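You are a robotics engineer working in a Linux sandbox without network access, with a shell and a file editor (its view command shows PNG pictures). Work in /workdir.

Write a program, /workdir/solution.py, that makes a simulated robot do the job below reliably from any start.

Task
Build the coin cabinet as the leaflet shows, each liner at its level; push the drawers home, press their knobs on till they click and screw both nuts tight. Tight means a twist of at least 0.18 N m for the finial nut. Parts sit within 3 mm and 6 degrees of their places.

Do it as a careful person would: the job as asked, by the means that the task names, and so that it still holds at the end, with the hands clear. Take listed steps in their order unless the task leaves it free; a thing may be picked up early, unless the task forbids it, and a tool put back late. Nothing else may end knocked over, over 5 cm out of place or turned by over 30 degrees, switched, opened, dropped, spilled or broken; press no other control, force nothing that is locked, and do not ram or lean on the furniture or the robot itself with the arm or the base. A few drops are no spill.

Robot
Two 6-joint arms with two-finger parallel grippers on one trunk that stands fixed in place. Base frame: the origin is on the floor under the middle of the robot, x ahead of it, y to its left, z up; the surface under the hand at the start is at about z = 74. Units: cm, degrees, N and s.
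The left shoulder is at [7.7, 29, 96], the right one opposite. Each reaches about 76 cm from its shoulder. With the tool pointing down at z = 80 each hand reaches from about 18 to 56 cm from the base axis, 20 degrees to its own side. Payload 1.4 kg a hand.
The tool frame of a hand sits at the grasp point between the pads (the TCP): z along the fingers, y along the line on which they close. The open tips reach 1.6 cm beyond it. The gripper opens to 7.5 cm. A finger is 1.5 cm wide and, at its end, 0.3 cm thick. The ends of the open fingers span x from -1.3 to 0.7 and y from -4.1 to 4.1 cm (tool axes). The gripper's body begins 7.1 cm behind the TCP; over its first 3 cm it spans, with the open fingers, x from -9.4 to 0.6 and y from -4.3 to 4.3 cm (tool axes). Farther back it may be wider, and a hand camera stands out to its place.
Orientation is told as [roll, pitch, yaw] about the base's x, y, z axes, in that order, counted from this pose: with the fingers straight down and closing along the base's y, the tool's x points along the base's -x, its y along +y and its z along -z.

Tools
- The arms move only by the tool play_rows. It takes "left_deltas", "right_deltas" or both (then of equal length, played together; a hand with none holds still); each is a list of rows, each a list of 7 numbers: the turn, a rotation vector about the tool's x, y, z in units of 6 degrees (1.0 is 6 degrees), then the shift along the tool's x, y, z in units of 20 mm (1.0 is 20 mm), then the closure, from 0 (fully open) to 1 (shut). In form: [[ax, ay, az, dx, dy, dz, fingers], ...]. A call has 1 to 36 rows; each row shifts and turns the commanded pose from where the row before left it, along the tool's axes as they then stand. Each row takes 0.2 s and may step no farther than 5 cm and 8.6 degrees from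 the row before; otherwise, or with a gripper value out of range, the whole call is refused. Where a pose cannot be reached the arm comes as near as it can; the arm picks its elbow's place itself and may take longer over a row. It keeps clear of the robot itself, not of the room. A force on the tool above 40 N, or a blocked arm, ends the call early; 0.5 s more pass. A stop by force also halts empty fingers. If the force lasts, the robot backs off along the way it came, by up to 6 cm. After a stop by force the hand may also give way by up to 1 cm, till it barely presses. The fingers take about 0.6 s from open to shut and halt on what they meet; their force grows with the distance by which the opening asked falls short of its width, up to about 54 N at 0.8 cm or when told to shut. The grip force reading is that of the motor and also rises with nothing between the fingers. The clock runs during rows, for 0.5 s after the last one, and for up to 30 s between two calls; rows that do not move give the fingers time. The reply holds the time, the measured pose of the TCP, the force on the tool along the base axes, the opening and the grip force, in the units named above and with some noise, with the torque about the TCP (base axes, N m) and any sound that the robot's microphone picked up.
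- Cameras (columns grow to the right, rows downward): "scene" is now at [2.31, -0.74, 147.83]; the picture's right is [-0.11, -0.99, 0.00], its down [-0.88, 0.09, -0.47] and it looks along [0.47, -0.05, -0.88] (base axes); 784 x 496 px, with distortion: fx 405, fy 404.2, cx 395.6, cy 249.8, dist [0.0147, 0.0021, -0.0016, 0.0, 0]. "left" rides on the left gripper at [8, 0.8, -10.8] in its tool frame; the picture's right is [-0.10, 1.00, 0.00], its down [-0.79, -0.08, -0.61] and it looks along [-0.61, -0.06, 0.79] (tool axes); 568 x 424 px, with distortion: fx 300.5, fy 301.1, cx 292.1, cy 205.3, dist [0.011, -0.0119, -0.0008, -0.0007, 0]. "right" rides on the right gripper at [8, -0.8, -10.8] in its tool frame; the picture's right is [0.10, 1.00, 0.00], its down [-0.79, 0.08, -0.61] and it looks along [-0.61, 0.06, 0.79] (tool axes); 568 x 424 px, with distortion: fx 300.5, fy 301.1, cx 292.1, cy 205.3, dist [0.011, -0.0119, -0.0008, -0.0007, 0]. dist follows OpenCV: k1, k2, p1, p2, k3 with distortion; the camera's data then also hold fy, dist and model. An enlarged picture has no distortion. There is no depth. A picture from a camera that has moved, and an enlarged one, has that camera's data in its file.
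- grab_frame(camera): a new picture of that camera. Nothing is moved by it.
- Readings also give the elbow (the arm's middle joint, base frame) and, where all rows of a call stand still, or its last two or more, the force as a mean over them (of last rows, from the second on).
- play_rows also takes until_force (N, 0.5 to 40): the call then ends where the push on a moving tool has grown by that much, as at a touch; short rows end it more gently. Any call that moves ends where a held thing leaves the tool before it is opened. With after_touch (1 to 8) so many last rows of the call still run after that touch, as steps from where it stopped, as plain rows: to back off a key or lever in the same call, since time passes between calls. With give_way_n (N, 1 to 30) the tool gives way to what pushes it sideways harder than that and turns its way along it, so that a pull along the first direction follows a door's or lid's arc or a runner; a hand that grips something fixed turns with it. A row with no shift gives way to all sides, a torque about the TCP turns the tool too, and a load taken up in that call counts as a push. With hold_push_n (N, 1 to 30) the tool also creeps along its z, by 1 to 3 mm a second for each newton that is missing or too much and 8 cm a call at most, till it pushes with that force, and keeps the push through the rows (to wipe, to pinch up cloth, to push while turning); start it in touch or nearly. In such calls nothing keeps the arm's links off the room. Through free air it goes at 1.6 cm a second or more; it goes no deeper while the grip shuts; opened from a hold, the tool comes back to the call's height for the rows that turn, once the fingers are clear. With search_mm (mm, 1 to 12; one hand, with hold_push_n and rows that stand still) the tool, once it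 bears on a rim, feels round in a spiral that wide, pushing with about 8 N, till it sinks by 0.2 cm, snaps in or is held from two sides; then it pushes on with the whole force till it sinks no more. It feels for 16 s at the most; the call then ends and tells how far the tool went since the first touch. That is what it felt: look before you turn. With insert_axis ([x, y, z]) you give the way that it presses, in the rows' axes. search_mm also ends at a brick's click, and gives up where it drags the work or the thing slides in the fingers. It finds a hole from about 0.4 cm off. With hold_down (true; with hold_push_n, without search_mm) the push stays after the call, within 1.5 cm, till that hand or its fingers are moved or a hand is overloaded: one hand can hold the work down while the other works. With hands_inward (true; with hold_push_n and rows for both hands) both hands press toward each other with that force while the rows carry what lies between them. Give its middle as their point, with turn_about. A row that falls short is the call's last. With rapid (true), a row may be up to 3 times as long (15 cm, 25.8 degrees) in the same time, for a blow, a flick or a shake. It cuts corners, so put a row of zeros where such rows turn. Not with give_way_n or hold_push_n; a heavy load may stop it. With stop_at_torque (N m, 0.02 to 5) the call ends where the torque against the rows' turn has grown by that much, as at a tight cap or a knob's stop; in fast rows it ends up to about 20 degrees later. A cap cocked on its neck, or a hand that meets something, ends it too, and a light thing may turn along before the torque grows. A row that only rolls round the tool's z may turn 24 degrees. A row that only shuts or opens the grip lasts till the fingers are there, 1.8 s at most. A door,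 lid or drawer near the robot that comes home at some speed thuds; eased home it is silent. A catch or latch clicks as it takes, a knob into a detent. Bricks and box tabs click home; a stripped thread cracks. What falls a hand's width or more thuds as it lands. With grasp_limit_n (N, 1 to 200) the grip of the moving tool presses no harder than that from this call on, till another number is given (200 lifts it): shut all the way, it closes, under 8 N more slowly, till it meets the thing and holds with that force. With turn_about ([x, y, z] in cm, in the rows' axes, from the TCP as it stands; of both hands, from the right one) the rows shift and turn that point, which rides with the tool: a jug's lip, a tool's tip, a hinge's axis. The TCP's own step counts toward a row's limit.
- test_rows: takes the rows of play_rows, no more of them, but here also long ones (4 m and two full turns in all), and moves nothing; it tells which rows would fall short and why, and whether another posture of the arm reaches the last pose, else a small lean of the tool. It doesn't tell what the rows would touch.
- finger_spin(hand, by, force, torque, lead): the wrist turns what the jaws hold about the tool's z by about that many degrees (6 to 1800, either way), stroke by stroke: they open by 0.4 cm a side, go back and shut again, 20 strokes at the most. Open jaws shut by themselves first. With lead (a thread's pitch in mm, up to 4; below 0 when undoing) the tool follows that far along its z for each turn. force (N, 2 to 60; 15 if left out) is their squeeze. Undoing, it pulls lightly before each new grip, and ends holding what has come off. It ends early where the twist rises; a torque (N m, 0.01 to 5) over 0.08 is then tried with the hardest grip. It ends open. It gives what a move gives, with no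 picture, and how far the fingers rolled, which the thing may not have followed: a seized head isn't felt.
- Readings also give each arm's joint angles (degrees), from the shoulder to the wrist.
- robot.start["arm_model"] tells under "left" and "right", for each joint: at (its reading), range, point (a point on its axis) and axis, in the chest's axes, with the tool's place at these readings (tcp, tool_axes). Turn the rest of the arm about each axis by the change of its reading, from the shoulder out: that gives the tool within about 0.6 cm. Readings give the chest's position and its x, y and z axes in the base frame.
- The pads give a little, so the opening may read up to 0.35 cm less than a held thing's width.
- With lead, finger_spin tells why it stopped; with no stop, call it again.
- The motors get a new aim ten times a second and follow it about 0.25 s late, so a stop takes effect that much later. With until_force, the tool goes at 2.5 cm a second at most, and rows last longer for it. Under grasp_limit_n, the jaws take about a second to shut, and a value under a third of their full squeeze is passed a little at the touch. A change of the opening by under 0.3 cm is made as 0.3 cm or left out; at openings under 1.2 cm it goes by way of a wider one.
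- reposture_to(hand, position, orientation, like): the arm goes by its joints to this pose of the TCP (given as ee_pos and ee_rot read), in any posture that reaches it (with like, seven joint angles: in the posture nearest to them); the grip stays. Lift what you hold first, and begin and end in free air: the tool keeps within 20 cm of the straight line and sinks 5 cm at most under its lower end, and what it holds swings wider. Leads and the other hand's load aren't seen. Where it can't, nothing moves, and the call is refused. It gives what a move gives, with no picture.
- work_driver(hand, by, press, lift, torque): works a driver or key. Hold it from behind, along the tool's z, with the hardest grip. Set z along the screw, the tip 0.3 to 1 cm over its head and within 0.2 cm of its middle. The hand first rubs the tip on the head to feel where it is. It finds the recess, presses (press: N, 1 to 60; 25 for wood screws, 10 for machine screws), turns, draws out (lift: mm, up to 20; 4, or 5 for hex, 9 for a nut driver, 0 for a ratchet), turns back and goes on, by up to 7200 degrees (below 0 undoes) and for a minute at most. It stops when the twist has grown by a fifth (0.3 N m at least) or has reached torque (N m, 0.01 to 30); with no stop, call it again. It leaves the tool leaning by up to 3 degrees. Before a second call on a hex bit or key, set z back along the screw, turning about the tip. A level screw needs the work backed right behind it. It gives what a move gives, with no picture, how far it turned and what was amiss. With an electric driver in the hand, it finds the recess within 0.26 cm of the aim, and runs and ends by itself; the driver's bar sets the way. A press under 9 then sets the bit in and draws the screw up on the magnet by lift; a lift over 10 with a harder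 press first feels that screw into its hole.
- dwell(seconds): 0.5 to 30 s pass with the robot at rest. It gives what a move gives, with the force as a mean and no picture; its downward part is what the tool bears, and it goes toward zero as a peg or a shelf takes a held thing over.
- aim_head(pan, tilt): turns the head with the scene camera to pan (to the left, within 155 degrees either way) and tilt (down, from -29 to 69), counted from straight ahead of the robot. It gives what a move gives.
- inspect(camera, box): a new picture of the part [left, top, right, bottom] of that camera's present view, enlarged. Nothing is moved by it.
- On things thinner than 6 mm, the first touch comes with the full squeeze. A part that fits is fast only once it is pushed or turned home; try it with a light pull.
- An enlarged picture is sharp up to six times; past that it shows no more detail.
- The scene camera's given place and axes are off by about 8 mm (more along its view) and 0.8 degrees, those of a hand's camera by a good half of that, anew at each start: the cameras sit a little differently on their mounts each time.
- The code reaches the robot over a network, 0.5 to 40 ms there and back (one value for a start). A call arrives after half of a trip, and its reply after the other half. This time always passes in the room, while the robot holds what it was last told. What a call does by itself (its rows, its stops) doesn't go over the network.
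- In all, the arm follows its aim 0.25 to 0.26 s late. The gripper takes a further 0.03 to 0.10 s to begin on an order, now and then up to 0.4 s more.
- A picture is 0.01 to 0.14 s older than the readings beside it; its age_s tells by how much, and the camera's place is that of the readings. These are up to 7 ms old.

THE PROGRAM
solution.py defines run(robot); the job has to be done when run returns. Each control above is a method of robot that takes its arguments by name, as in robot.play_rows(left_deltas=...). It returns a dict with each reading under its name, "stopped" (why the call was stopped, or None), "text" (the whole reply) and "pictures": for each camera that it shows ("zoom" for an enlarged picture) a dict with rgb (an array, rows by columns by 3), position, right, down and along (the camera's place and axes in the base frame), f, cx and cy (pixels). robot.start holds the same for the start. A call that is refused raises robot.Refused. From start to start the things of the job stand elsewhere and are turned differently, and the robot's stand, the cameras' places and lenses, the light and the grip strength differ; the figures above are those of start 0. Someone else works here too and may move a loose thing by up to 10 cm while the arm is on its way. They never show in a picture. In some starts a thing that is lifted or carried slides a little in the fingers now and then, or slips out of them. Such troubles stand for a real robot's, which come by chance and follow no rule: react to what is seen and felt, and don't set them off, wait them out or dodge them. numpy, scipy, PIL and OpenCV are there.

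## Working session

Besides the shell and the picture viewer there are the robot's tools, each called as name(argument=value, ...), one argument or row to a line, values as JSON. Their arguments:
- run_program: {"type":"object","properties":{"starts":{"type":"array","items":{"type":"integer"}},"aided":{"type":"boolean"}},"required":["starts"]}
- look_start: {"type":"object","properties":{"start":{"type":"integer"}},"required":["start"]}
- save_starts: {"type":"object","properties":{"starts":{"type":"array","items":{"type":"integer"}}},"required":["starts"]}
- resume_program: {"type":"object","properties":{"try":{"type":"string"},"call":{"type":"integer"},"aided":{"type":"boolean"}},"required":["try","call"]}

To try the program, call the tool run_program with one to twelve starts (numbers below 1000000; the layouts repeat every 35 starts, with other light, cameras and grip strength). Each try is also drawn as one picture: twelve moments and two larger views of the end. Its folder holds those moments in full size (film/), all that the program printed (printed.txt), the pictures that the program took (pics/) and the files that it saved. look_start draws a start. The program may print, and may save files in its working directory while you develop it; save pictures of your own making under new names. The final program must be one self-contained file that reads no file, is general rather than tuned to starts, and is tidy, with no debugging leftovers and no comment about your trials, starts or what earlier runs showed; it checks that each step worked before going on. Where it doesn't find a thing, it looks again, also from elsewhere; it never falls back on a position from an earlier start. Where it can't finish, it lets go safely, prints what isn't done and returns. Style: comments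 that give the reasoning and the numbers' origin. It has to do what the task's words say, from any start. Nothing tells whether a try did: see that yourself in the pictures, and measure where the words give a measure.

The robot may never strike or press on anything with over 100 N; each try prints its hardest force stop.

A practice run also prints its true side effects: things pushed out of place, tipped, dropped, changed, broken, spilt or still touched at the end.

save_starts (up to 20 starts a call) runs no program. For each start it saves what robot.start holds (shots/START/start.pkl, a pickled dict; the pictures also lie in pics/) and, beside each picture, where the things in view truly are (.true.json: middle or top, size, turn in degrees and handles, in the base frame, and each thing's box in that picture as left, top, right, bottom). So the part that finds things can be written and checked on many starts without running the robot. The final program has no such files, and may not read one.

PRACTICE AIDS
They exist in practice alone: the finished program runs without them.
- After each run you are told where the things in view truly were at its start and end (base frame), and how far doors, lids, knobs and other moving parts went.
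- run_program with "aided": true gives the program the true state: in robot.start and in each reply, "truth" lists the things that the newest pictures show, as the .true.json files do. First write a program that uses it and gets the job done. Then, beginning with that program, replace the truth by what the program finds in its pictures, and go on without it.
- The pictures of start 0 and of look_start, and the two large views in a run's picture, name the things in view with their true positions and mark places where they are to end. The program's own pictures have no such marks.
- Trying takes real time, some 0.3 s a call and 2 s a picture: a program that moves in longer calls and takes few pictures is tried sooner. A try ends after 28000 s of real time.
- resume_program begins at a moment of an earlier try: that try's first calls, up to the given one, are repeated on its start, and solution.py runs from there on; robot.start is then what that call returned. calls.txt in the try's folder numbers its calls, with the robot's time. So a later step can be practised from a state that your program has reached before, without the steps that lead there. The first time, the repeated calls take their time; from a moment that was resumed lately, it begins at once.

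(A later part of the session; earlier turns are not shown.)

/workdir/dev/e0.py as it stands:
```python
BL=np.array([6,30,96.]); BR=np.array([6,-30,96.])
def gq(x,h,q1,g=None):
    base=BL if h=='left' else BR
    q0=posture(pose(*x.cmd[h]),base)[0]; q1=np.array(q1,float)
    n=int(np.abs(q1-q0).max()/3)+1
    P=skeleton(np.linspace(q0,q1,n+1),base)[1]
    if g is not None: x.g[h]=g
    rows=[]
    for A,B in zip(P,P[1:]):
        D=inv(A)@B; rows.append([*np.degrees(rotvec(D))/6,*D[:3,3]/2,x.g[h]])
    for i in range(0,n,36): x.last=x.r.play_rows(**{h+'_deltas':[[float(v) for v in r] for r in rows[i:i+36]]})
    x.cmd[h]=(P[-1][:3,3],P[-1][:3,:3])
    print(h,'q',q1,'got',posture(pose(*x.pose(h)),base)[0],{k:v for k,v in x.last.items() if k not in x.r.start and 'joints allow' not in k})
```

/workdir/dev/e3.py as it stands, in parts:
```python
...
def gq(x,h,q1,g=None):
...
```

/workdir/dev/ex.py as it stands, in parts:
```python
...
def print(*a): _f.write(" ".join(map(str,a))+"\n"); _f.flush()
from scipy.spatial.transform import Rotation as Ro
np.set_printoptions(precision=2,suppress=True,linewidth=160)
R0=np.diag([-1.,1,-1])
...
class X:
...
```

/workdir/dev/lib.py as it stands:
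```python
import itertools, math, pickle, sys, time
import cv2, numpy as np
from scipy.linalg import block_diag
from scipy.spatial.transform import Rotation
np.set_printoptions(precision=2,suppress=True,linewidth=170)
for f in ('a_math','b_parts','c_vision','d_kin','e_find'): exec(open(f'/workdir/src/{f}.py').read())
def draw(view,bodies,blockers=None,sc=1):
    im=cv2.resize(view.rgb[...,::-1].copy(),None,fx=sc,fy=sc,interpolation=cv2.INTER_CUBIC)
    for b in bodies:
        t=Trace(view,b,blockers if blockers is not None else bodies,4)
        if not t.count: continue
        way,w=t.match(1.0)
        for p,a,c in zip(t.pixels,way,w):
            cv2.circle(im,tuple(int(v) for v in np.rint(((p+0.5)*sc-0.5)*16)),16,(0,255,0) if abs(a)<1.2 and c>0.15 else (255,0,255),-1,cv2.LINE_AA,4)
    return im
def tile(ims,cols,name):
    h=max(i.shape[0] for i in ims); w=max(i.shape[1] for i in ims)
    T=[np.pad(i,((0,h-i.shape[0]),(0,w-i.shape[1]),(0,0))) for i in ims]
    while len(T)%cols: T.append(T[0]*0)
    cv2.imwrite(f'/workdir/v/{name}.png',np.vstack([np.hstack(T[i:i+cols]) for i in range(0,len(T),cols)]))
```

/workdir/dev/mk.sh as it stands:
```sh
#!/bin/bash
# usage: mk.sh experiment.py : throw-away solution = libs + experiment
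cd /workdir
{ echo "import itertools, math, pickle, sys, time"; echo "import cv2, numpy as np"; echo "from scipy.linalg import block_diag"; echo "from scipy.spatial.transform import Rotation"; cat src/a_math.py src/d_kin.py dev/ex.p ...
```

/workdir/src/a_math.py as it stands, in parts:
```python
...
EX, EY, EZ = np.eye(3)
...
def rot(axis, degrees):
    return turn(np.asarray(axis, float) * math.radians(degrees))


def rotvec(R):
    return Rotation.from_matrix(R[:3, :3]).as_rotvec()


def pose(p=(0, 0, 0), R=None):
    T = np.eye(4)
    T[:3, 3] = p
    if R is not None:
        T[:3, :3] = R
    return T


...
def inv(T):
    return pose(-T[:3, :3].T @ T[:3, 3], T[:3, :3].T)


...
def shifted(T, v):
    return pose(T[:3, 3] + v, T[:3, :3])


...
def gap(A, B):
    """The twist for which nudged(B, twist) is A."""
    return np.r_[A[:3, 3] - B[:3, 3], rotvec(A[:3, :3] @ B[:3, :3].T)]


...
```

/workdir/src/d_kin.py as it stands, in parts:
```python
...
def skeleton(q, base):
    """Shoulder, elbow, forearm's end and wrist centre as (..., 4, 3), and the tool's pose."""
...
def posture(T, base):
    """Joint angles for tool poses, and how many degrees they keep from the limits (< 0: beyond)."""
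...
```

View /workdir/v/a.png

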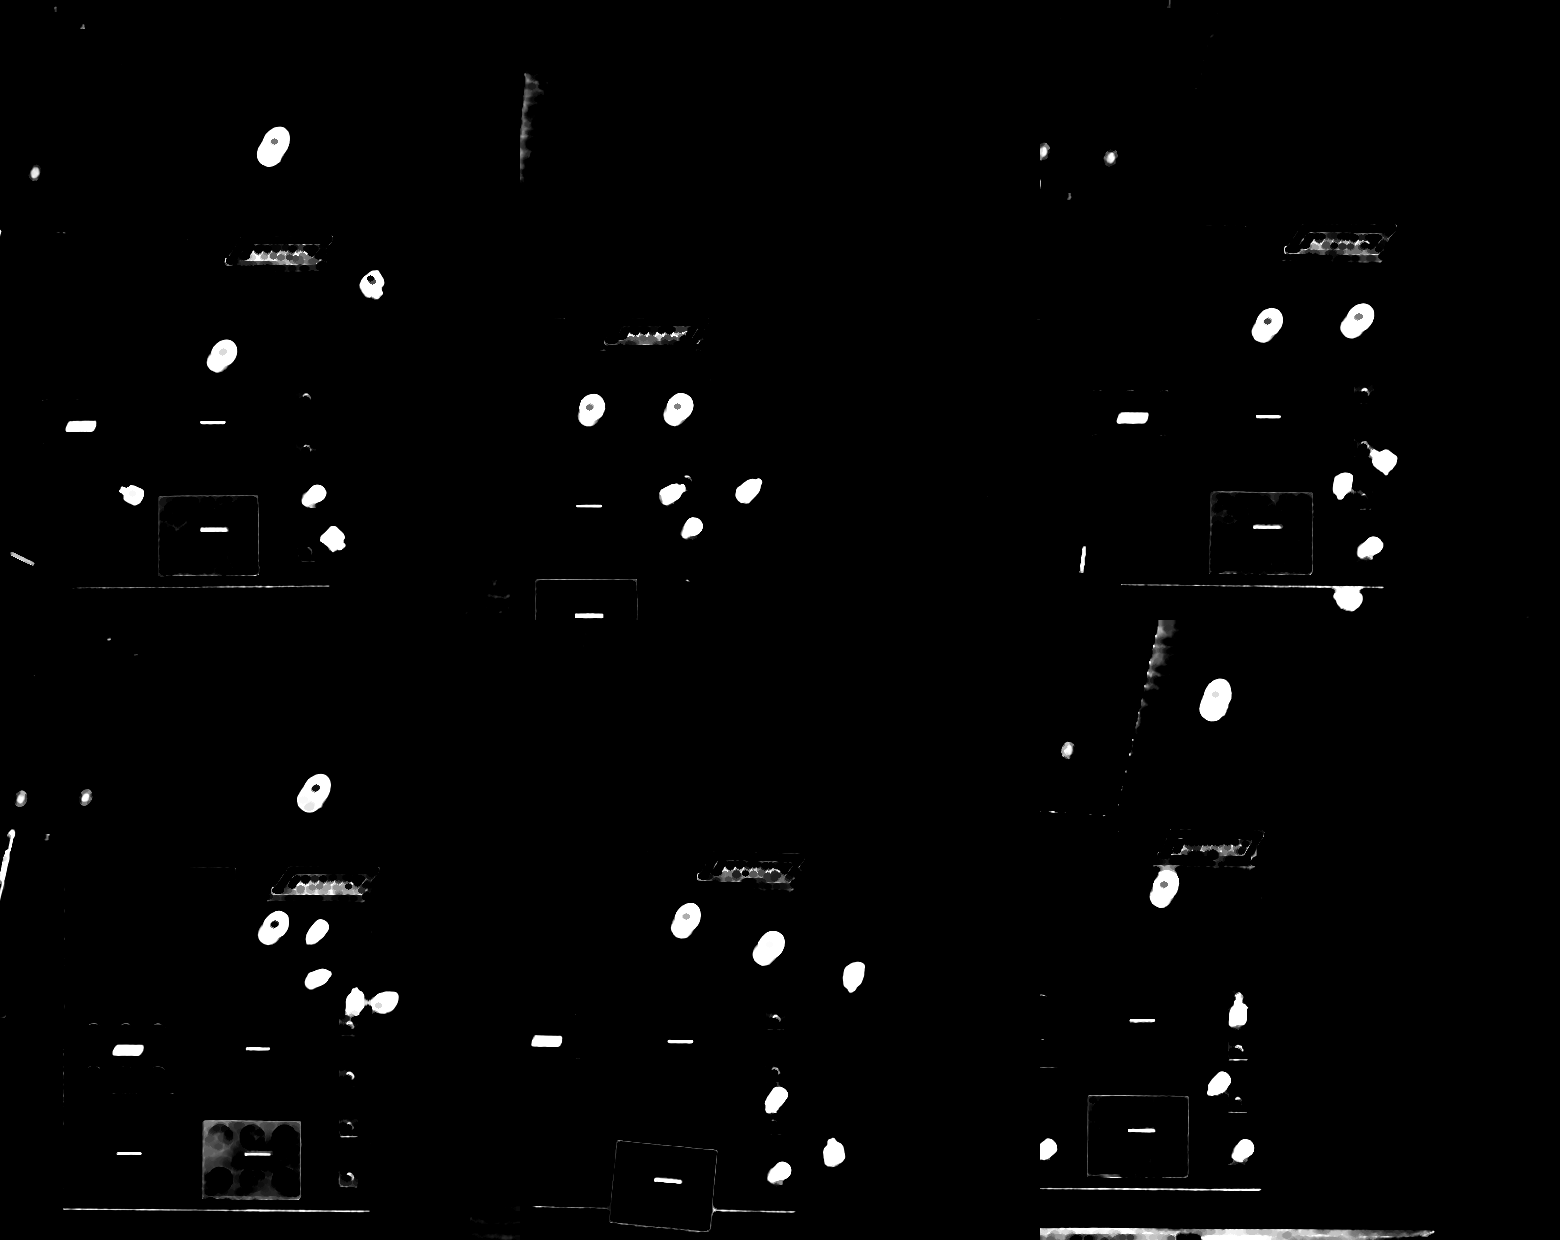

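```bash
cd /workdir; python - <<'E'
import cv2,numpy as np,glob
ims=[cv2.imread(sorted(glob.glob(f'runs/007_start{i}/pics/*_scene.png'))[-1])[0:400,40:744] for i in range(6)]
cv2.imwrite('v/a.png',np.vstack([np.hstack(ims[i:i+2]) for i in (0,2,4)]))
E
```

```text
(no output)
```

View /workdir/v/a.png

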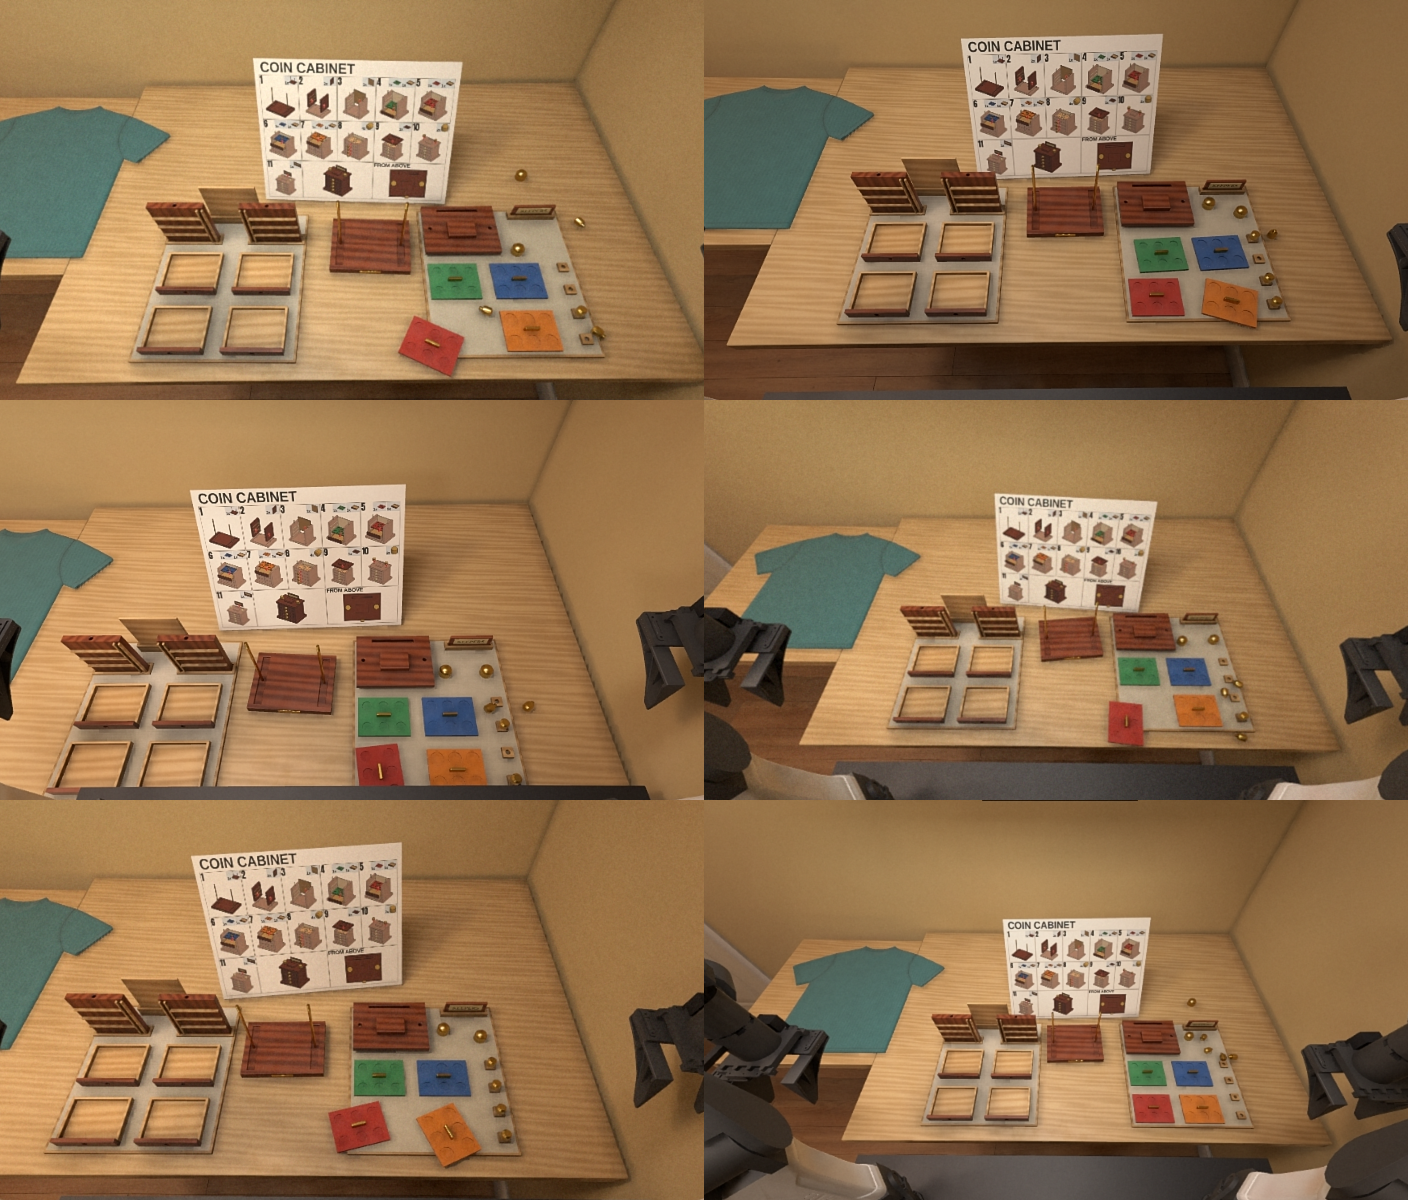

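```bash
cd /workdir; python - <<'E'
import json,glob,numpy as np
t=json.load(open('shots/0/pics/'+sorted(x.split('/')[-1] for x in glob.glob('shots/0/pics/*scene.true.json'))[0]))['things']
print(t[0]); 
for i in range(35):
    T={}
    for f in glob.glob(f'shots/{i}/pics/*.true.json'):
        for x in json.load(open(f))['things']:
            p=x.get('middle',x.get('top')); T[(x['name'],round(p[0]),round(p[1]))]=(p,x.get('turn',x.get('turn_deg')))
    s=''
    for n in ('cabinet plinth','cabinet back','cabinet top','name board'):
        for k,v in T.items():
            if k[0]==n: s+=' %s %.0f,%.0f,%s'%(n.split()[1][:2],v[0][0],v[0][1],None if v[1] is None else round(v[1]+90))
    print(i,s)
E
```

```text
{'name': 'cabinet plinth', 'centre': [51.1, -2.7, 82.0], 'size': [17.0, 13.2, 15.9], 'yaw': -92.0, 'tilt': 0, 'foot_top_z': [74.0, 89.9], 'box': [343, 169, 425, 247]}Traceback (most recent call last):
  File "<stdin>", line 8, in <module>
TypeError: 'NoneType' object is not subscriptable
```

```bash
cd /workdir; python - <<'E'
import json,glob,numpy as np
for i in range(35):
    T={}
    for f in glob.glob(f'shots/{i}/pics/*.true.json'):
        for x in json.load(open(f))['things']:
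            p=x['centre']; T[(x['name'],round(p[0]),round(p[1]))]=x
    s=''
    for n in ('cabinet plinth','cabinet back','cabinet top','name board','dime liner','cent liner','nickel liner','quarter liner'):
        for k,v in T.items():
            if k[0]==n: s+=' %s %.0f,%.0f'%(n.split()[n[-1]!='r'][:2],v['centre'][0],v['centre'][1])+('' if abs(v['yaw']+90)<4 else '@%d'%((v['yaw']+270)%360-180))
    print(i,s)
E
```

```text
0  pl 51,-3 ba 58,27 to 54,-22 bo 59,-39 di 42,-20 ce 29,-14@-26 ni 42,-33 qu 31,-33
1  pl 58,-2 ba 64,27 to 59,-22 bo 64,-39 di 46,-22@-176 ce 36,-20 ni 47,-35@-177 qu 35,-34@-17
2  pl 40,14 ba 49,42 to 44,-7 bo 49,-24 di 32,-5 ce 21,-4@96 ni 32,-18 qu 21,-18
3  pl 53,-2@6 ba 59,27 to 54,-22 bo 59,-39 di 42,-20 ce 28,-15@84 ni 42,-33 qu 31,-33
4  pl 49,15 ba 59,42 to 54,-7 bo 59,-24 di 42,-5 ce 32,-1@15 ni 42,-18 qu 30,-17@114
5  pl 53,-4 ba 59,22 to 54,-27 bo 59,-44 di 42,-25 ce 31,-25 ni 42,-38 qu 31,-38
6  pl 52,9@-5 ba 59,37 to 54,-11 bo 59,-28 di 42,-9 ce 31,-9 ni 42,-22 qu 31,-22
7  pl 50,3@13 ba 59,32 to 54,-17 bo 59,-34 di 42,-15 ce 28,-9@164 ni 42,-28 qu 28,-27@176
8  pl 53,4@9 ba 59,32 to 54,-17 bo 59,-34 di 42,-15 ce 31,-15 ni 42,-26 qu 31,-28
9  pl 49,4@-178 ba 54,32 to 49,-17 bo 54,-34 di 37,-15 ce 24,-15@-175 ni 37,-28 qu 24,-30@75
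10  pl 49,8@-101 ba 59,37 to 54,-12 bo 59,-29 di 42,-10 ce 31,-4@163 ni 42,-23 qu 31,-23
11  pl 46,10 ba 54,37 to 49,-12 bo 54,-29 di 35,-8@-156 ce 23,-7@-8 ni 37,-23 qu 25,-25@-110
12  pl 56,-1@162 ba 64,27 to 59,-22 bo 64,-39 di 47,-20 ce 34,-22@95 ni 47,-33 qu 36,-33
13  pl 50,8@107 ba 59,37 to 53,-12 bo 58,-29 di 41,-10 ce 28,-11@-102 ni 41,-23 qu 30,-23
14  pl 44,5@-6 ba 54,32 to 49,-17 bo 54,-34 di 37,-15 ce 26,-15 ni 37,-28 qu 26,-30@-95
15  pl 51,-7@169 to 54,-27 bo 59,-44 di 42,-25 ce 31,-25 ni 42,-38 qu 31,-38
16  pl 57,14@-9 ba 64,42 to 59,-7 bo 64,-24 di 47,-5 ce 36,2@91 ni 47,-18 qu 36,-18
17  pl 46,-3 ba 54,26 to 49,-22 bo 54,-39 di 37,-20 ce 26,-20 ni 37,-33 qu 26,-33
18  pl 51,12@-83 ba 59,42 to 54,-7 bo 59,-24 di 42,-5 ce 32,0@-169 ni 42,-18 qu 30,-18@-30
19  pl 46,15@-9 ba 54,42 to 49,-7 bo 54,-24 di 37,-5 ce 25,2@-58 ni 37,-18 qu 24,-18@36
20  pl 43,4 ba 54,32 to 49,-17 bo 54,-34 di 37,-15 ce 24,-13@-143 ni 37,-28 qu 26,-28
21  pl 55,-7@4 ba 64,22 to 59,-27 bo 64,-44 di 47,-25 ce 36,-25 ni 47,-38 qu 36,-38
22  pl 47,-2@-7 ba 54,27 to 49,-22 bo 54,-39 di 37,-20 ce 24,-18@33 ni 37,-33 qu 24,-34@-15
23  pl 55,9@-12 ba 64,37 to 59,-12 bo 64,-29 di 47,-10 ce 35,-5@74 ni 47,-23 qu 34,-21@-93
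24  pl 45,14@69 ba 54,42 to 48,-6 bo 54,-23 di 36,-5 ce 24,2@131 ni 37,-18 qu 26,-18
25  pl 55,9@-15 ba 64,37 to 59,-12 bo 64,-29 di 47,-10 ce 35,-4@67 ni 47,-23 qu 36,-23
26  pl 50,-7@79 ba 59,22 to 54,-27 bo 59,-44 di 42,-25 ce 31,-25 ni 42,-38 qu 28,-36@6
27  pl 44,9@-23 ba 54,37 to 49,-12 bo 54,-29 di 37,-10 ce 26,-10 ni 37,-23 qu 26,-23
28  pl 49,0@112 ba 59,27 to 54,-22 bo 59,-39 di 42,-20 ce 29,-17@-136 ni 42,-33 qu 31,-33
29  pl 58,10@-5 ba 64,37 to 59,-12 bo 64,-29 di 47,-10 ce 34,-5@146 ni 47,-23 qu 34,-24@132
30  pl 50,16@-4 ba 59,42 to 54,-7 bo 59,-24 di 42,-5 ce 29,-4@80 ni 42,-18 qu 28,-21@-180
31  pl 49,8@-94 ba 58,37 to 54,-12 bo 59,-29 di 42,-10 ce 31,-10 ni 42,-23 qu 31,-23
32  pl 46,4@15 ba 54,32 to 49,-17 bo 54,-34 di 37,-15 ce 24,-11@-28 ni 37,-28 qu 26,-28
33  pl 54,-5@-66 ba 64,22 to 59,-27 bo 64,-44 di 47,-25 ce 36,-25 ni 47,-38 qu 36,-38
34  pl 54,8@-13 ba 64,37 to 59,-12 bo 64,-29 di 47,-10 ce 36,-10 ni 47,-23 qu 36,-23
```

```bash
cd /workdir; cat > dev/e4.py <<'E'
def run(robot):
    x=X(robot); h='right'; L=[]
    aim=[posture(pose(*x.cmd[h]),BR)[0]]
    def play(Q,tag,hold=0,**k):
        Q=np.vstack([aim[0],Q]); P=skeleton(Q,BR)[1]; rows=[]
        for A,B in zip(P,P[1:]):
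            D=inv(A)@B; rows.append([float(v) for v in (*np.degrees(rotvec(D))/6,*D[:3,3]/2,1)])
        rows+=[[0]*6+[1]]*hold; t=time.time()
        for i in range(0,len(rows),36): x.last=robot.play_rows(right_deltas=rows[i:i+36],**k)
        aim[0]=Q[-1]; rec(tag,time.time()-t,len(rows))
    def rec(tag,real=0,n=0): L.append(dict(tag=tag,aim=aim[0].copy(),real=real,n=n,r={k:v for k,v in x.last.items() if k not in('pictures','arm_model')}))
    def go(q,tag,**k):
        n=int(np.abs(q-aim[0]).max()/3)+1; play(np.linspace(aim[0],q,n+1)[1:],tag,**k)
    gq(x,'left',[10,-30,95,80,0,0])
    rng=np.random.default_rng(0); D=np.diag([-1.,1,-1])
    for i in range(16):
        while True:
            T=pose([rng.uniform(28,52),rng.uniform(-40,-15),rng.uniform(90,98)],rot(EZ,rng.uniform(-60,60))@rot(EY,-rng.uniform(0,45))@rot(EX,rng.uniform(-25,25))@D)
            q,s=posture(T,BR)
            if s>5: break
        go(q,'far'); x.last=robot.dwell(seconds=1.5); rec('dwell')
        amp=np.array([.5,.5,.5,1,1,1])
        play([q+amp*a for a in (1,1,-.8,-.8,.6,.6,-.45,-.45,.3,.3,-.15,-.15,0)],'dither',hold=2)
    q=posture(pose([42,-25,92],rot(EY,-25)@D),BR)[0]; go(q,'far')
    for a in list(range(1,9))+list(range(7,-9,-1))+list(range(-7,1)): go(q+a*np.array([.1,.1,.1,.2,.2,.2]),'step')
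    T=pose([32,-3,79],rot(EY,-35)@D); go(posture(shifted(T,10*EZ),BR)[0],'far'); go(posture(T,BR)[0],'far')
    for z in (-2,-3,-3.5,-4,-4.5,-5,-5.5): go(posture(shifted(T,z*EZ),BR)[0],'press',hold=3)
    for y in (.5,1,1.5,2,1,0,-1,-2): go(posture(shifted(T,[0,y,-5.5]),BR)[0],'slide',hold=3)
    go(posture(shifted(T,10*EZ),BR)[0],'far')
    pickle.dump(L,open('log.pkl','wb'))
E
bash dev/mk.sh dev/e4.py
```

```text
(no output)
```

run_program(
  starts=[5,15],
)

```text
start 5: the program crashed; ended at 0 s after 0 calls; force stops 0; side effects: none; picture: runs/011_start5/film.png
truly, at the start (base frame, cm): cabinet plinth middle [52.7, -3.8, 82.0], turned -88.0 degrees; cabinet side middle [53.2, 31.0, 80.8], turned -180.0 degrees; cabinet side middle [53.2, 13.0, 80.8], turned -180.0 degrees; cabinet back middle [58.7, 22.0, 80.5], turned -90.0 degrees; coin drawer middle [32.3, 29.5, 75.9], turned -90.0 degrees; dime liner middle [42.1, -24.7, 75.7], turned -90.0 degrees; coin drawer middle [32.3, 14.5, 75.9], turned -90.0 degrees; cent liner middle [31.3, -24.7, 75.7], turned -90.0 degrees; coin drawer middle [44.7, 29.5, 75.9], turned -90.0 degrees; nickel liner middle [42.1, -37.7, 75.7], turned -90.0 degrees; coin drawer middle [44.7, 14.5, 75.9], turned -90.0 degrees; quarter liner middle [31.3, -37.7, 75.7], turned -90.0 degrees; cabinet top middle [54.3, -27.3, 76.8], turned -90.0 degrees; name board middle [58.7, -44.0, 76.8], turned -90.0 degrees; drawer knob middle [54.4, -43.9, 75.7], turned 140.0 degrees; drawer knob middle [49.9, -44.3, 75.7], turned -69.0 degrees
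truly, at the end (base frame, cm): cabinet plinth middle [52.7, -3.8, 82.0], turned -88.0 degrees; cabinet side middle [53.2, 31.0, 80.8], turned -180.0 degrees; cabinet side middle [53.2, 13.0, 80.8], turned -180.0 degrees; cabinet back middle [58.7, 22.0, 80.5], turned -90.0 degrees; coin drawer middle [32.3, 29.5, 75.9], turned -90.0 degrees; dime liner middle [42.1, -24.7, 75.7], turned -90.0 degrees; coin drawer middle [32.3, 14.5, 75.9], turned -90.0 degrees; cent liner middle [31.3, -24.7, 75.7], turned -90.0 degrees; coin drawer middle [44.7, 29.5, 75.9], turned -90.0 degrees; nickel liner middle [42.1, -37.7, 75.7], turned -90.0 degrees; coin drawer middle [44.7, 14.5, 75.9], turned -90.0 degrees; quarter liner middle [31.3, -37.7, 75.7], turned -90.0 degrees; cabinet top middle [54.3, -27.3, 76.8], turned -90.0 degrees; name board middle [58.7, -44.0, 76.8], turned -90.0 degrees; drawer knob middle [54.4, -43.9, 75.7], turned 140.0 degrees; drawer knob middle [49.9, -44.3, 75.7], turned -69.0 degrees
Traceback (most recent call last):
  File "solution.py", line 195, in run
    aim=[posture(pose(*x.cmd[h]),BR)[0]]
                                 ^^
NameError: name 'BR' is not defined

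start 15: the program crashed; ended at 0 s after 0 calls; force stops 0; side effects: none; picture: runs/011_start15/film.png
truly, at the start (base frame, cm): cabinet plinth middle [50.7, -6.6, 82.0], turned 79.0 degrees; cabinet side middle [53.2, 31.0, 80.8], turned 180.0 degrees; cabinet side middle [53.2, 13.0, 80.8], turned -180.0 degrees; coin drawer middle [32.3, 29.5, 75.9], turned -90.0 degrees; dime liner middle [42.1, -24.7, 75.7], turned -90.0 degrees; coin drawer middle [32.3, 14.5, 75.9], turned -90.0 degrees; cent liner middle [31.3, -24.7, 75.7], turned -90.0 degrees; coin drawer middle [44.7, 29.5, 75.9], turned -90.0 degrees; nickel liner middle [42.1, -37.7, 75.7], turned -90.0 degrees; coin drawer middle [44.7, 14.5, 75.9], turned -90.0 degrees; quarter liner middle [31.3, -37.7, 75.7], turned -90.0 degrees; cabinet top middle [54.3, -27.3, 76.8], turned -90.0 degrees; name board middle [58.7, -44.0, 76.8], turned -90.0 degrees; drawer knob middle [29.5, -47.7, 76.1], turned -90.0 degrees; drawer knob middle [34.7, -47.7, 76.1], turned -90.0 degrees; drawer knob middle [39.9, -47.7, 76.1], turned -90.0 degrees
truly, at the end (base frame, cm): cabinet plinth middle [50.7, -6.6, 82.0], turned 79.0 degrees; cabinet side middle [53.2, 31.0, 80.8], turned 180.0 degrees; cabinet side middle [53.2, 13.0, 80.8], turned -180.0 degrees; coin drawer middle [32.3, 29.5, 75.9], turned -90.0 degrees; dime liner middle [42.1, -24.7, 75.7], turned -90.0 degrees; coin drawer middle [32.3, 14.5, 75.9], turned -90.0 degrees; cent liner middle [31.3, -24.7, 75.7], turned -90.0 degrees; coin drawer middle [44.7, 29.5, 75.9], turned -90.0 degrees; nickel liner middle [42.1, -37.7, 75.7], turned -90.0 degrees; coin drawer middle [44.7, 14.5, 75.9], turned -90.0 degrees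; quarter liner middle [31.3, -37.7, 75.7], turned -90.0 degrees; cabinet top middle [54.3, -27.3, 76.8], turned -90.0 degrees; name board middle [58.7, -44.0, 76.8], turned -90.0 degrees; drawer knob middle [29.5, -47.7, 76.1], turned -90.0 degrees; drawer knob middle [34.7, -47.7, 76.1], turned -90.0 degrees; drawer knob middle [39.9, -47.7, 76.1], turned -90.0 degrees
Traceback (most recent call last):
  File "solution.py", line 195, in run
    aim=[posture(pose(*x.cmd[h]),BR)[0]]
                                 ^^
NameError: name 'BR' is not defined
```

```bash
cd /workdir; bash dev/mk.sh "dev/e0.py dev/e4.py"
```

```text
(no output)
```

run_program(
  starts=[5],
)

```text
start 5: the program ran to its end; ended at 231 s after 103 calls; force stops 1, the hardest at 47 N; side effects: none; picture: runs/012_start5/film.png
truly, at the start (base frame, cm): cabinet plinth middle [52.7, -3.8, 82.0], turned -88.0 degrees; cabinet side middle [53.2, 31.0, 80.8], turned -180.0 degrees; cabinet side middle [53.2, 13.0, 80.8], turned -180.0 degrees; cabinet back middle [58.7, 22.0, 80.5], turned -90.0 degrees; coin drawer middle [32.3, 29.5, 75.9], turned -90.0 degrees; dime liner middle [42.1, -24.7, 75.7], turned -90.0 degrees; coin drawer middle [32.3, 14.5, 75.9], turned -90.0 degrees; cent liner middle [31.3, -24.7, 75.7], turned -90.0 degrees; coin drawer middle [44.7, 29.5, 75.9], turned -90.0 degrees; nickel liner middle [42.1, -37.7, 75.7], turned -90.0 degrees; coin drawer middle [44.7, 14.5, 75.9], turned -90.0 degrees; quarter liner middle [31.3, -37.7, 75.7], turned -90.0 degrees; cabinet top middle [54.3, -27.3, 76.8], turned -90.0 degrees; name board middle [58.7, -44.0, 76.8], turned -90.0 degrees; drawer knob middle [54.4, -43.9, 75.7], turned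 140.0 degrees; drawer knob middle [49.9, -44.3, 75.7], turned -69.0 degrees
truly, at the end (base frame, cm): cabinet plinth middle [52.7, -3.8, 82.0], turned -88.0 degrees; cabinet side middle [53.2, 31.0, 80.8], turned -180.0 degrees; cabinet side middle [53.2, 13.0, 80.8], turned -180.0 degrees; cabinet back middle [58.7, 22.0, 80.5], turned -90.0 degrees; coin drawer middle [32.3, 29.5, 75.9], turned -90.0 degrees; dime liner middle [42.1, -24.7, 75.7], turned -90.0 degrees; coin drawer middle [32.3, 14.5, 75.9], turned -90.0 degrees; cent liner middle [31.3, -24.7, 75.7], turned -90.0 degrees; coin drawer middle [44.7, 29.5, 75.9], turned -90.0 degrees; coin drawer middle [44.7, 14.5, 75.9], turned -90.0 degrees; quarter liner middle [31.3, -37.7, 75.7], turned -90.0 degrees; cabinet top middle [54.3, -27.3, 76.8], turned -90.0 degrees; name board middle [58.7, -44.0, 76.8], turned -90.0 degrees; drawer knob middle [54.4, -43.9, 75.7], turned 140.0 degrees; finial nut middle [55.0, -39.7, 75.9], turned 129.0 degrees; finial nut middle [69.8, -44.3, 75.1], turned -161.0 degrees
```

```bash
cd /workdir; cat > dev/k3.py <<'E'
exec(open('/workdir/dev/lib.py').read())
L=pickle.load(open('runs/012_start5/log.pkl','rb')); BR=np.array([6,-30,96.])
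def tool(r,h): return pose(r[h+'_ee_pos'],Rotation.from_euler('xyz',r[h+'_ee_rot'],degrees=True).as_matrix()@np.diag([-1.,1,-1]))
def jac(q):
    T=skeleton(q,BR)[1]; return np.array([gap(skeleton(q+e*1e-3,BR)[1],T) for e in np.eye(6)]).T/np.radians(1e-3)*np.array([.01]*3+[1]*3)[:,None]
for l in L:
    r=l['r']; l['q']=posture(tool(r,'right'),BR)[0]; l['tau']=jac(l['q']).T@np.r_[r['right_wrist_force'],r['right_torque']]
for i,l in enumerate(L):
    if i<15 or i>47 and (l['tag']!='step' or i%2): print(l['tag'][:5].ljust(5),l['aim']-l['q'] if l['tag']!='step' else l['q']-L[48]['aim'],l['tau'],np.array(l['r']['right_wrist_force']),'%.1f'%l['real'],l['n'],(l['r']['stopped'] or '')[:60])
for tag in('far','dwell','dither'):
    E=np.array([l['aim']-l['q'] for l in L[:48] if l['tag']==tag]); print(tag,E.mean(0),E.std(0))
print([k for k in L[-3]['r'] if k not in L[0]['r']]); print(L[-3]['r']['text'][:900])
E
python dev/k3.py
```

```text
far   [-0.02  0.05  0.03 -0.27 -0.19  0.36] [ 0.02  0.04 -0.89 -0.61  0.    0.04] [ 3.5 -0.3 -0.5] 1.5 27 
dwell [-0.04  0.06 -0.   -0.25 -0.17  0.35] [-0.09  0.05 -0.6  -0.41  0.02  0.02] [ 2.4 -0.6 -0.4] 0.0 0 
dithe [-0.09  0.12  0.   -0.05  0.13 -0.07] [-0.04 -0.19 -0.32 -0.15 -0.03  0.03] [ 0.5 -0.1  0.5] 0.8 15 
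far   [-0.04  0.    0.07  0.04  0.31 -0.55] [0.1  0.18 0.51 0.3  0.02 0.05] [-1.3  0.1 -0.5] 1.4 24 
dwell [ 0.06  0.    0.1  -0.04  0.09 -0.4 ] [ 0.21  0.13  0.07 -0.05  0.1   0.03] [ 0.1  0.6 -0.6] 0.0 0 
dithe [-0.17  0.19 -0.31  0.17  0.18 -0.05] [0.18 0.67 0.9  0.39 0.11 0.06] [-0.8  0.3 -1.9] 0.8 15 
far   [ 0.08  0.23 -0.23  0.24 -0.39  0.23] [ 0.55  0.42  1.42  0.95  0.2  -0.03] [-3.9  2.1 -1.2] 1.1 18 
dwell [ 0.03  0.24 -0.25  0.29 -0.23  0.2 ] [-0.01 -0.03  0.57  0.44  0.01 -0.08] [-2.3  0.3 -0.1] 0.0 0 
dithe [-0.01  0.06 -0.06  0.06  0.02 -0.13] [-0.1   0.18 -0.2  -0.24 -0.01  0.03] [ 1.3 -0.5 -0.4] 1.0 15 
far   [ 0.01 -0.14  0.08  0.1  -0.09  0.44] [ 0.05 -0.3  -0.99 -0.58  0.01  0.06] [2.5 0.2 0.8] 0.7 12 
dwell [ 0.02 -0.09  0.    0.15 -0.14  0.55] [-0.03 -0.25 -0.92 -0.58 -0.03  0.06] [ 2.5 -0.1  0.5] 0.0 0 
dithe [-0.06  0.39 -0.19  0.04  0.07  0.21] [-0.19 -0.34 -0.33 -0.02 -0.16 -0.07] [-0.2 -0.8  1.4] 0.9 15 
far   [-0.06  0.44 -0.43  0.4   0.19 -0.35] [0.65 0.55 1.72 1.29 0.07 0.25] [-5.1  1.9 -1.9] 2.9 38 
dwell [-0.06  0.51 -0.49  0.51  0.23 -0.41] [0.5  0.51 1.05 0.66 0.06 0.1 ] [-2.5  1.3 -1.6] 0.0 0 
dithe [ 0.12  0.19 -0.27  0.06 -0.05  0.12] [ 0.12  0.07 -0.15 -0.18  0.07  0.01] [ 0.9  0.4 -0.1] 0.9 15 
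far   [ 0.18  0.13 -0.04 -0.16 -0.26  0.52] [-0.04  0.07 -0.09 -0.13  0.05 -0.  ] [ 0.6 -0.1 -0.3] 1.1 17 
step  [-0.03 -0.15  0.44  0.09  0.25 -0.19] [-0.36  0.31  0.26  0.02 -0.21 -0.14] [ 0.2 -1.2 -1. ] 0.2 1 
step  [ 0.2  -0.02  0.7   0.36  0.48  0.43] [-0.02 -0.19 -0.57 -0.37 -0.04  0.  ] [1.5 0.2 0.4] 0.4 1 
step  [0.48 0.03 0.92 0.75 0.85 0.54] [ 0.28 -0.5  -0.97 -0.5   0.1   0.  ] [1.9 1.  1.4] 0.2 1 
step  [0.53 0.26 1.15 1.11 1.31 1.01] [-0.3   0.21  1.16  0.82 -0.16 -0.03] [-3.5 -1.3 -0.3] 0.2 1 
step  [0.67 0.4  1.01 1.3  1.45 1.24] [-0.04  0.12  0.72  0.56 -0.04 -0.07] [-2.2 -0.6  0. ] 0.2 1 
step  [0.41 0.55 0.48 1.13 1.12 1.06] [0.22 0.53 1.49 0.95 0.12 0.01] [-3.9  0.  -1.1] 0.2 1 
step  [0.09 0.2  0.68 0.4  0.91 0.71] [ 0.13 -0.39 -1.34 -0.87  0.09  0.04] [3.7 0.9 0.9] 0.2 1 
step  [0.1  0.04 0.28 0.25 0.26 0.31] [ 0.37 -0.53 -1.79 -1.22  0.13  0.05] [4.8 1.7 1. ] 0.2 1 
step  [-0.2  -0.07  0.01  0.07 -0.1  -0.  ] [ 0.1   0.19 -0.06 -0.17  0.06  0.04] [ 0.8  0.4 -0.7] 0.4 1 
step  [-0.25 -0.36 -0.15 -0.53 -0.59 -0.38] [-0.05 -0.39 -1.51 -1.04 -0.04 -0.  ] [4.4 0.4 0.8] 0.2 1 
step  [-0.55 -0.48 -0.36 -0.88 -0.85 -0.87] [0.25 0.3  0.69 0.42 0.13 0.04] [-1.7  0.5 -0.7] 0.4 1 
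step  [-0.8  -0.77 -0.47 -1.34 -1.24 -0.97] [ 0.11  0.38  0.23 -0.02  0.08  0.01] [ 0.4  0.3 -1.1] 0.3 1 
step  [-0.85 -0.81 -0.73 -1.34 -1.37 -1.38] [0.09 0.13 0.21 0.09 0.07 0.02] [-0.4  0.2 -0.4] 0.2 1 
step  [-0.5  -0.76 -0.53 -1.19 -1.34 -1.32] [-0.04 -0.67 -0.68 -0.22 -0.05 -0.02] [ 0.3 -0.1  1.8] 0.2 1 
step  [-0.44 -0.72  0.2  -1.11 -0.72 -1.12] [ 0.16 -0.11 -0.68 -0.55  0.05  0.02] [2.1 0.7 0. ] 0.3 1 
step  [-0.11 -0.42  0.09 -0.32 -0.53 -0.59] [ 0.09  0.28  1.15  0.79 -0.02 -0.03] [-3.4 -0.2 -0.6] 0.2 1 
far   [-0.21  0.17 -0.12 -0.28 -0.21  0.29] [ 0.19 -0.33 -0.42 -0.13  0.04 -0.05] [0.1 0.6 1. ] 1.1 15 
far   [-0.16  0.26  0.22 -0.68 -0.11  0.11] [ 0.4  -0.66 -0.59 -0.15  0.12 -0.01] [-0.4  1.   1.9] 0.6 8 
press [ 0.08 -0.02  0.13 -0.21 -0.19  0.18] [ 0.15 -0.64 -0.33 -0.05 -0.   -0.03] [-0.4  0.   2. ] 0.4 5 
press [-0.07  0.05 -0.12 -0.13 -0.1   0.1 ] [ 0.3  -0.85 -0.79 -0.3   0.05  0.02] [0.  1.1 2. ] 0.3 4 
press [-0.02  0.17  0.07 -0.47 -0.08  0.05] [ 0.57 -1.42 -0.79 -0.18  0.11  0.04] [-1.4  0.8  4.3] 0.4 4 
press [-0.08  0.86  0.13 -1.27  0.23  0.38] [ 1.09 -5.54 -0.71  0.7  -0.35 -0.13] [-8.6 -4.5 20.9] 0.4 4 
press [-0.4   1.31  0.13 -2.03  0.89  0.45] [ 2.04 -8.48 -1.5   0.76 -0.42 -0.06] [-13.1  -5.1  31.2] 0.7 4 
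press [-0.6   2.59  0.25 -2.95  1.2   1.08] [ 0.76 -4.67 -0.97  0.31 -0.41 -0.12] [-6.  -3.3 16.8] 0.3 4 stopped in row 3 (right hand): the force on the tool passed 
press [-0.73  3.18  0.41 -3.95  1.55  1.09] [ 1.75 -8.18 -1.62  0.57 -0.52 -0.09] [-11.7  -5.1  29.5] 0.4 4 
slide [-0.72  3.28  0.27 -4.47  2.31  1.54] [ 2.1  -7.83 -1.26  0.82 -0.42 -0.17] [-12.6  -5.   28.7] 0.4 4 
slide [-0.78  3.19  0.42 -5.45  2.99  2.  ] [ 2.07 -8.14 -1.37  0.94 -0.54 -0.21] [-12.6  -5.1  29.7] 0.4 4 
slide [-0.76  3.06  0.27 -5.93  3.68  2.5 ] [ 1.61 -8.14 -0.82  1.39 -0.89 -0.33] [-12.7  -7.   30.7] 0.4 4 
slide [-0.69  2.96  0.26 -6.64  4.31  3.02] [ 1.67 -8.34 -0.86  1.5  -0.95 -0.35] [-12.9  -7.   31.3] 0.4 4 
slide [-0.88  3.12  0.56 -5.62  3.37  2.17] [ 3.29 -8.89 -2.71  0.32 -0.22 -0.14] [-13.1  -1.   30.3] 0.4 4 
slide [-0.84  3.09  0.74 -4.36  1.85  1.4 ] [ 3.05 -8.97 -2.93  0.02 -0.13 -0.06] [-12.4  -1.   30.4] 0.4 4 
slide [-1.04  3.19  0.55 -2.58  0.54  0.5 ] [ 2.98 -7.51 -3.01 -0.5   0.25  0.13] [-10.3   1.1  24.6] 0.6 4 
slide [-0.85  3.19  0.48 -0.91 -1.51 -0.28] [ 3.55 -6.55 -3.03 -0.83  0.81  0.28] [-10.2   3.5  20.8] 0.4 4 
far   [-0.74 -0.15  2.48 -3.31  0.69  0.83] [0.14 0.75 0.72 0.14 0.21 0.03] [-0.5 -0.1 -2.3] 1.0 13 
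far [ 0.01  0.15 -0.14  0.1   0.05  0.07] [0.09 0.21 0.2  0.28 0.31 0.4 ]
dwell [-0.01  0.18 -0.18  0.12  0.07  0.08] [0.09 0.22 0.22 0.28 0.29 0.4 ]
dither [-0.08  0.17 -0.24  0.04  0.12 -0.01] [0.13 0.13 0.17 0.14 0.1  0.13]
['left_mean force', 'right_mean force', 'stops so far']
t: 226.8
left_ee_pos: [24.42, 33.25, 112.43]
left_ee_rot: [0.1, -35.0, 10.1]
left_wrist_force: [0.0, 0.4, 0.1]
left_mean force: [0.05, -0.09, -0.42]
left_torque: [0.0, 0.01, 0.02]
left_opening: 7.49
left_grasp_force: 0.0
left_joint angles: [-9.9, -29.9, 0.0, 95.0, 79.9, 90.2, 0.2]
left_elbow: [-5.0, 28.13, 118.9]
right_ee_pos: [31.99, -3.2, 75.37]
right_ee_rot: [0.4, -36.1, 1.0]
right_wrist_force: [-10.3, 1.1, 24.6]
right_mean force: [-10.68, 0.83, 24.23]
right_torque: [0.01, 0.04, -0.07]
right_opening: 0.0
right_grasp_force: 0.0
right_joint angles: [53.3, 30.7, 0.0, 127.7, -2.7, 117.5, 46.2]
right_elbow: [15.18, -17.61, 118.69]
right joints allow a turn about the tool's z of: [70.0, -130.0]
chest position: [-0.04, 0.01, 96.0]
chest axes: [[1.0, 0.0, 0.0005], [0.0, 1.0, 0.0], [-0.0005, 0.0, 1.0]]
head pan, tilt: [-9.5, 59.8]
stops so far: 1, the hardest at 47 N
```

```bash
cd /workdir; python - <<'E'
s=open('dev/e4.py').read()
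s=s[:s.index("    for i in range(16):")]+'''
    def now(): return posture(pose(*x.pose(h)),BR)[0]
    for T in (pose([42,-25,92],rot(EY,-25)@D),pose([45,-10,96],rot(EZ,40)@rot(EY,-50)@D),pose([35,-35,88],rot(EZ,60)@D)):
        q=posture(T,BR)[0]; up=posture(shifted(T,1.5*EZ),BR)[0]-q
        def show(tag,E): print(tag); print(np.array(E).T*[[10],[10],[10],[57],[57],[57]])
        err=lambda: gap(pose(*x.pose(h)),T)
        for name,d,n in (('joint',np.array([1,1,1,1.5,1.5,1.5]),1),('joint slow',np.array([1,1,1,1.5,1.5,1.5]),3),('vert',up,3),('vert fast',up,1)):
            go(q,'far'); a=q.copy(); E=[]
            for k in range(10):
                play([a+d,a+d]+[a+d*(1-(i+1)/n) for i in range(n)],'ilc',hold=1); E.append(err())
                if k>=3: a=a+0.7*(q-now())
            show(name,E)
        go(q+3,'far'); go(q,'far'); E=[]
        for k in range(12):
            E.append(err()); play([aim[0]+0.7*(q-now())],'it',hold=1)
        show('iter',E); E=[]
        for k in range(6): play([aim[0]],'it'); E.append(err())
        show('still',E)
'''
open('dev/e5.py','w').write(s)
E
sed -i 's/precision=2/precision=1/' dev/ex.py; bash dev/mk.sh "dev/e0.py dev/e5.py"
```

```text
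(no output)
```

run_program(
  starts=[5],
)

```text
start 5: the program ran to its end; ended at 252 s after 193 calls; force stops 0; side effects: none; picture: runs/013_start5/film.png
truly, at the start (base frame, cm): cabinet plinth middle [52.7, -3.8, 82.0], turned -88.0 degrees; cabinet side middle [53.2, 31.0, 80.8], turned -180.0 degrees; cabinet side middle [53.2, 13.0, 80.8], turned -180.0 degrees; cabinet back middle [58.7, 22.0, 80.5], turned -90.0 degrees; coin drawer middle [32.3, 29.5, 75.9], turned -90.0 degrees; dime liner middle [42.1, -24.7, 75.7], turned -90.0 degrees; coin drawer middle [32.3, 14.5, 75.9], turned -90.0 degrees; cent liner middle [31.3, -24.7, 75.7], turned -90.0 degrees; coin drawer middle [44.7, 29.5, 75.9], turned -90.0 degrees; nickel liner middle [42.1, -37.7, 75.7], turned -90.0 degrees; coin drawer middle [44.7, 14.5, 75.9], turned -90.0 degrees; quarter liner middle [31.3, -37.7, 75.7], turned -90.0 degrees; cabinet top middle [54.3, -27.3, 76.8], turned -90.0 degrees; name board middle [58.7, -44.0, 76.8], turned -90.0 degrees; drawer knob middle [54.4, -43.9, 75.7], turned 140.0 degrees; drawer knob middle [49.9, -44.3, 75.7], turned -69.0 degrees
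truly, at the end (base frame, cm): cabinet plinth middle [52.7, -3.8, 82.0], turned -88.0 degrees; cabinet side middle [53.2, 31.0, 80.8], turned -180.0 degrees; cabinet side middle [53.2, 13.0, 80.8], turned -180.0 degrees; cabinet back middle [58.7, 22.0, 80.5], turned -90.0 degrees; coin drawer middle [32.3, 29.5, 75.9], turned -90.0 degrees; dime liner middle [42.1, -24.7, 75.7], turned -90.0 degrees; coin drawer middle [32.3, 14.5, 75.9], turned -90.0 degrees; cent liner middle [31.3, -24.7, 75.7], turned -90.0 degrees; coin drawer middle [44.7, 29.5, 75.9], turned -90.0 degrees; nickel liner middle [42.1, -37.7, 75.7], turned -90.0 degrees; coin drawer middle [44.7, 14.5, 75.9], turned -90.0 degrees; quarter liner middle [31.3, -37.7, 75.7], turned -90.0 degrees; cabinet top middle [54.3, -27.3, 76.8], turned -90.0 degrees; name board middle [58.7, -44.0, 76.8], turned -90.0 degrees; drawer knob middle [54.4, -43.9, 75.7], turned 140.0 degrees; drawer knob middle [49.9, -44.3, 75.7], turned -69.0 degrees
```

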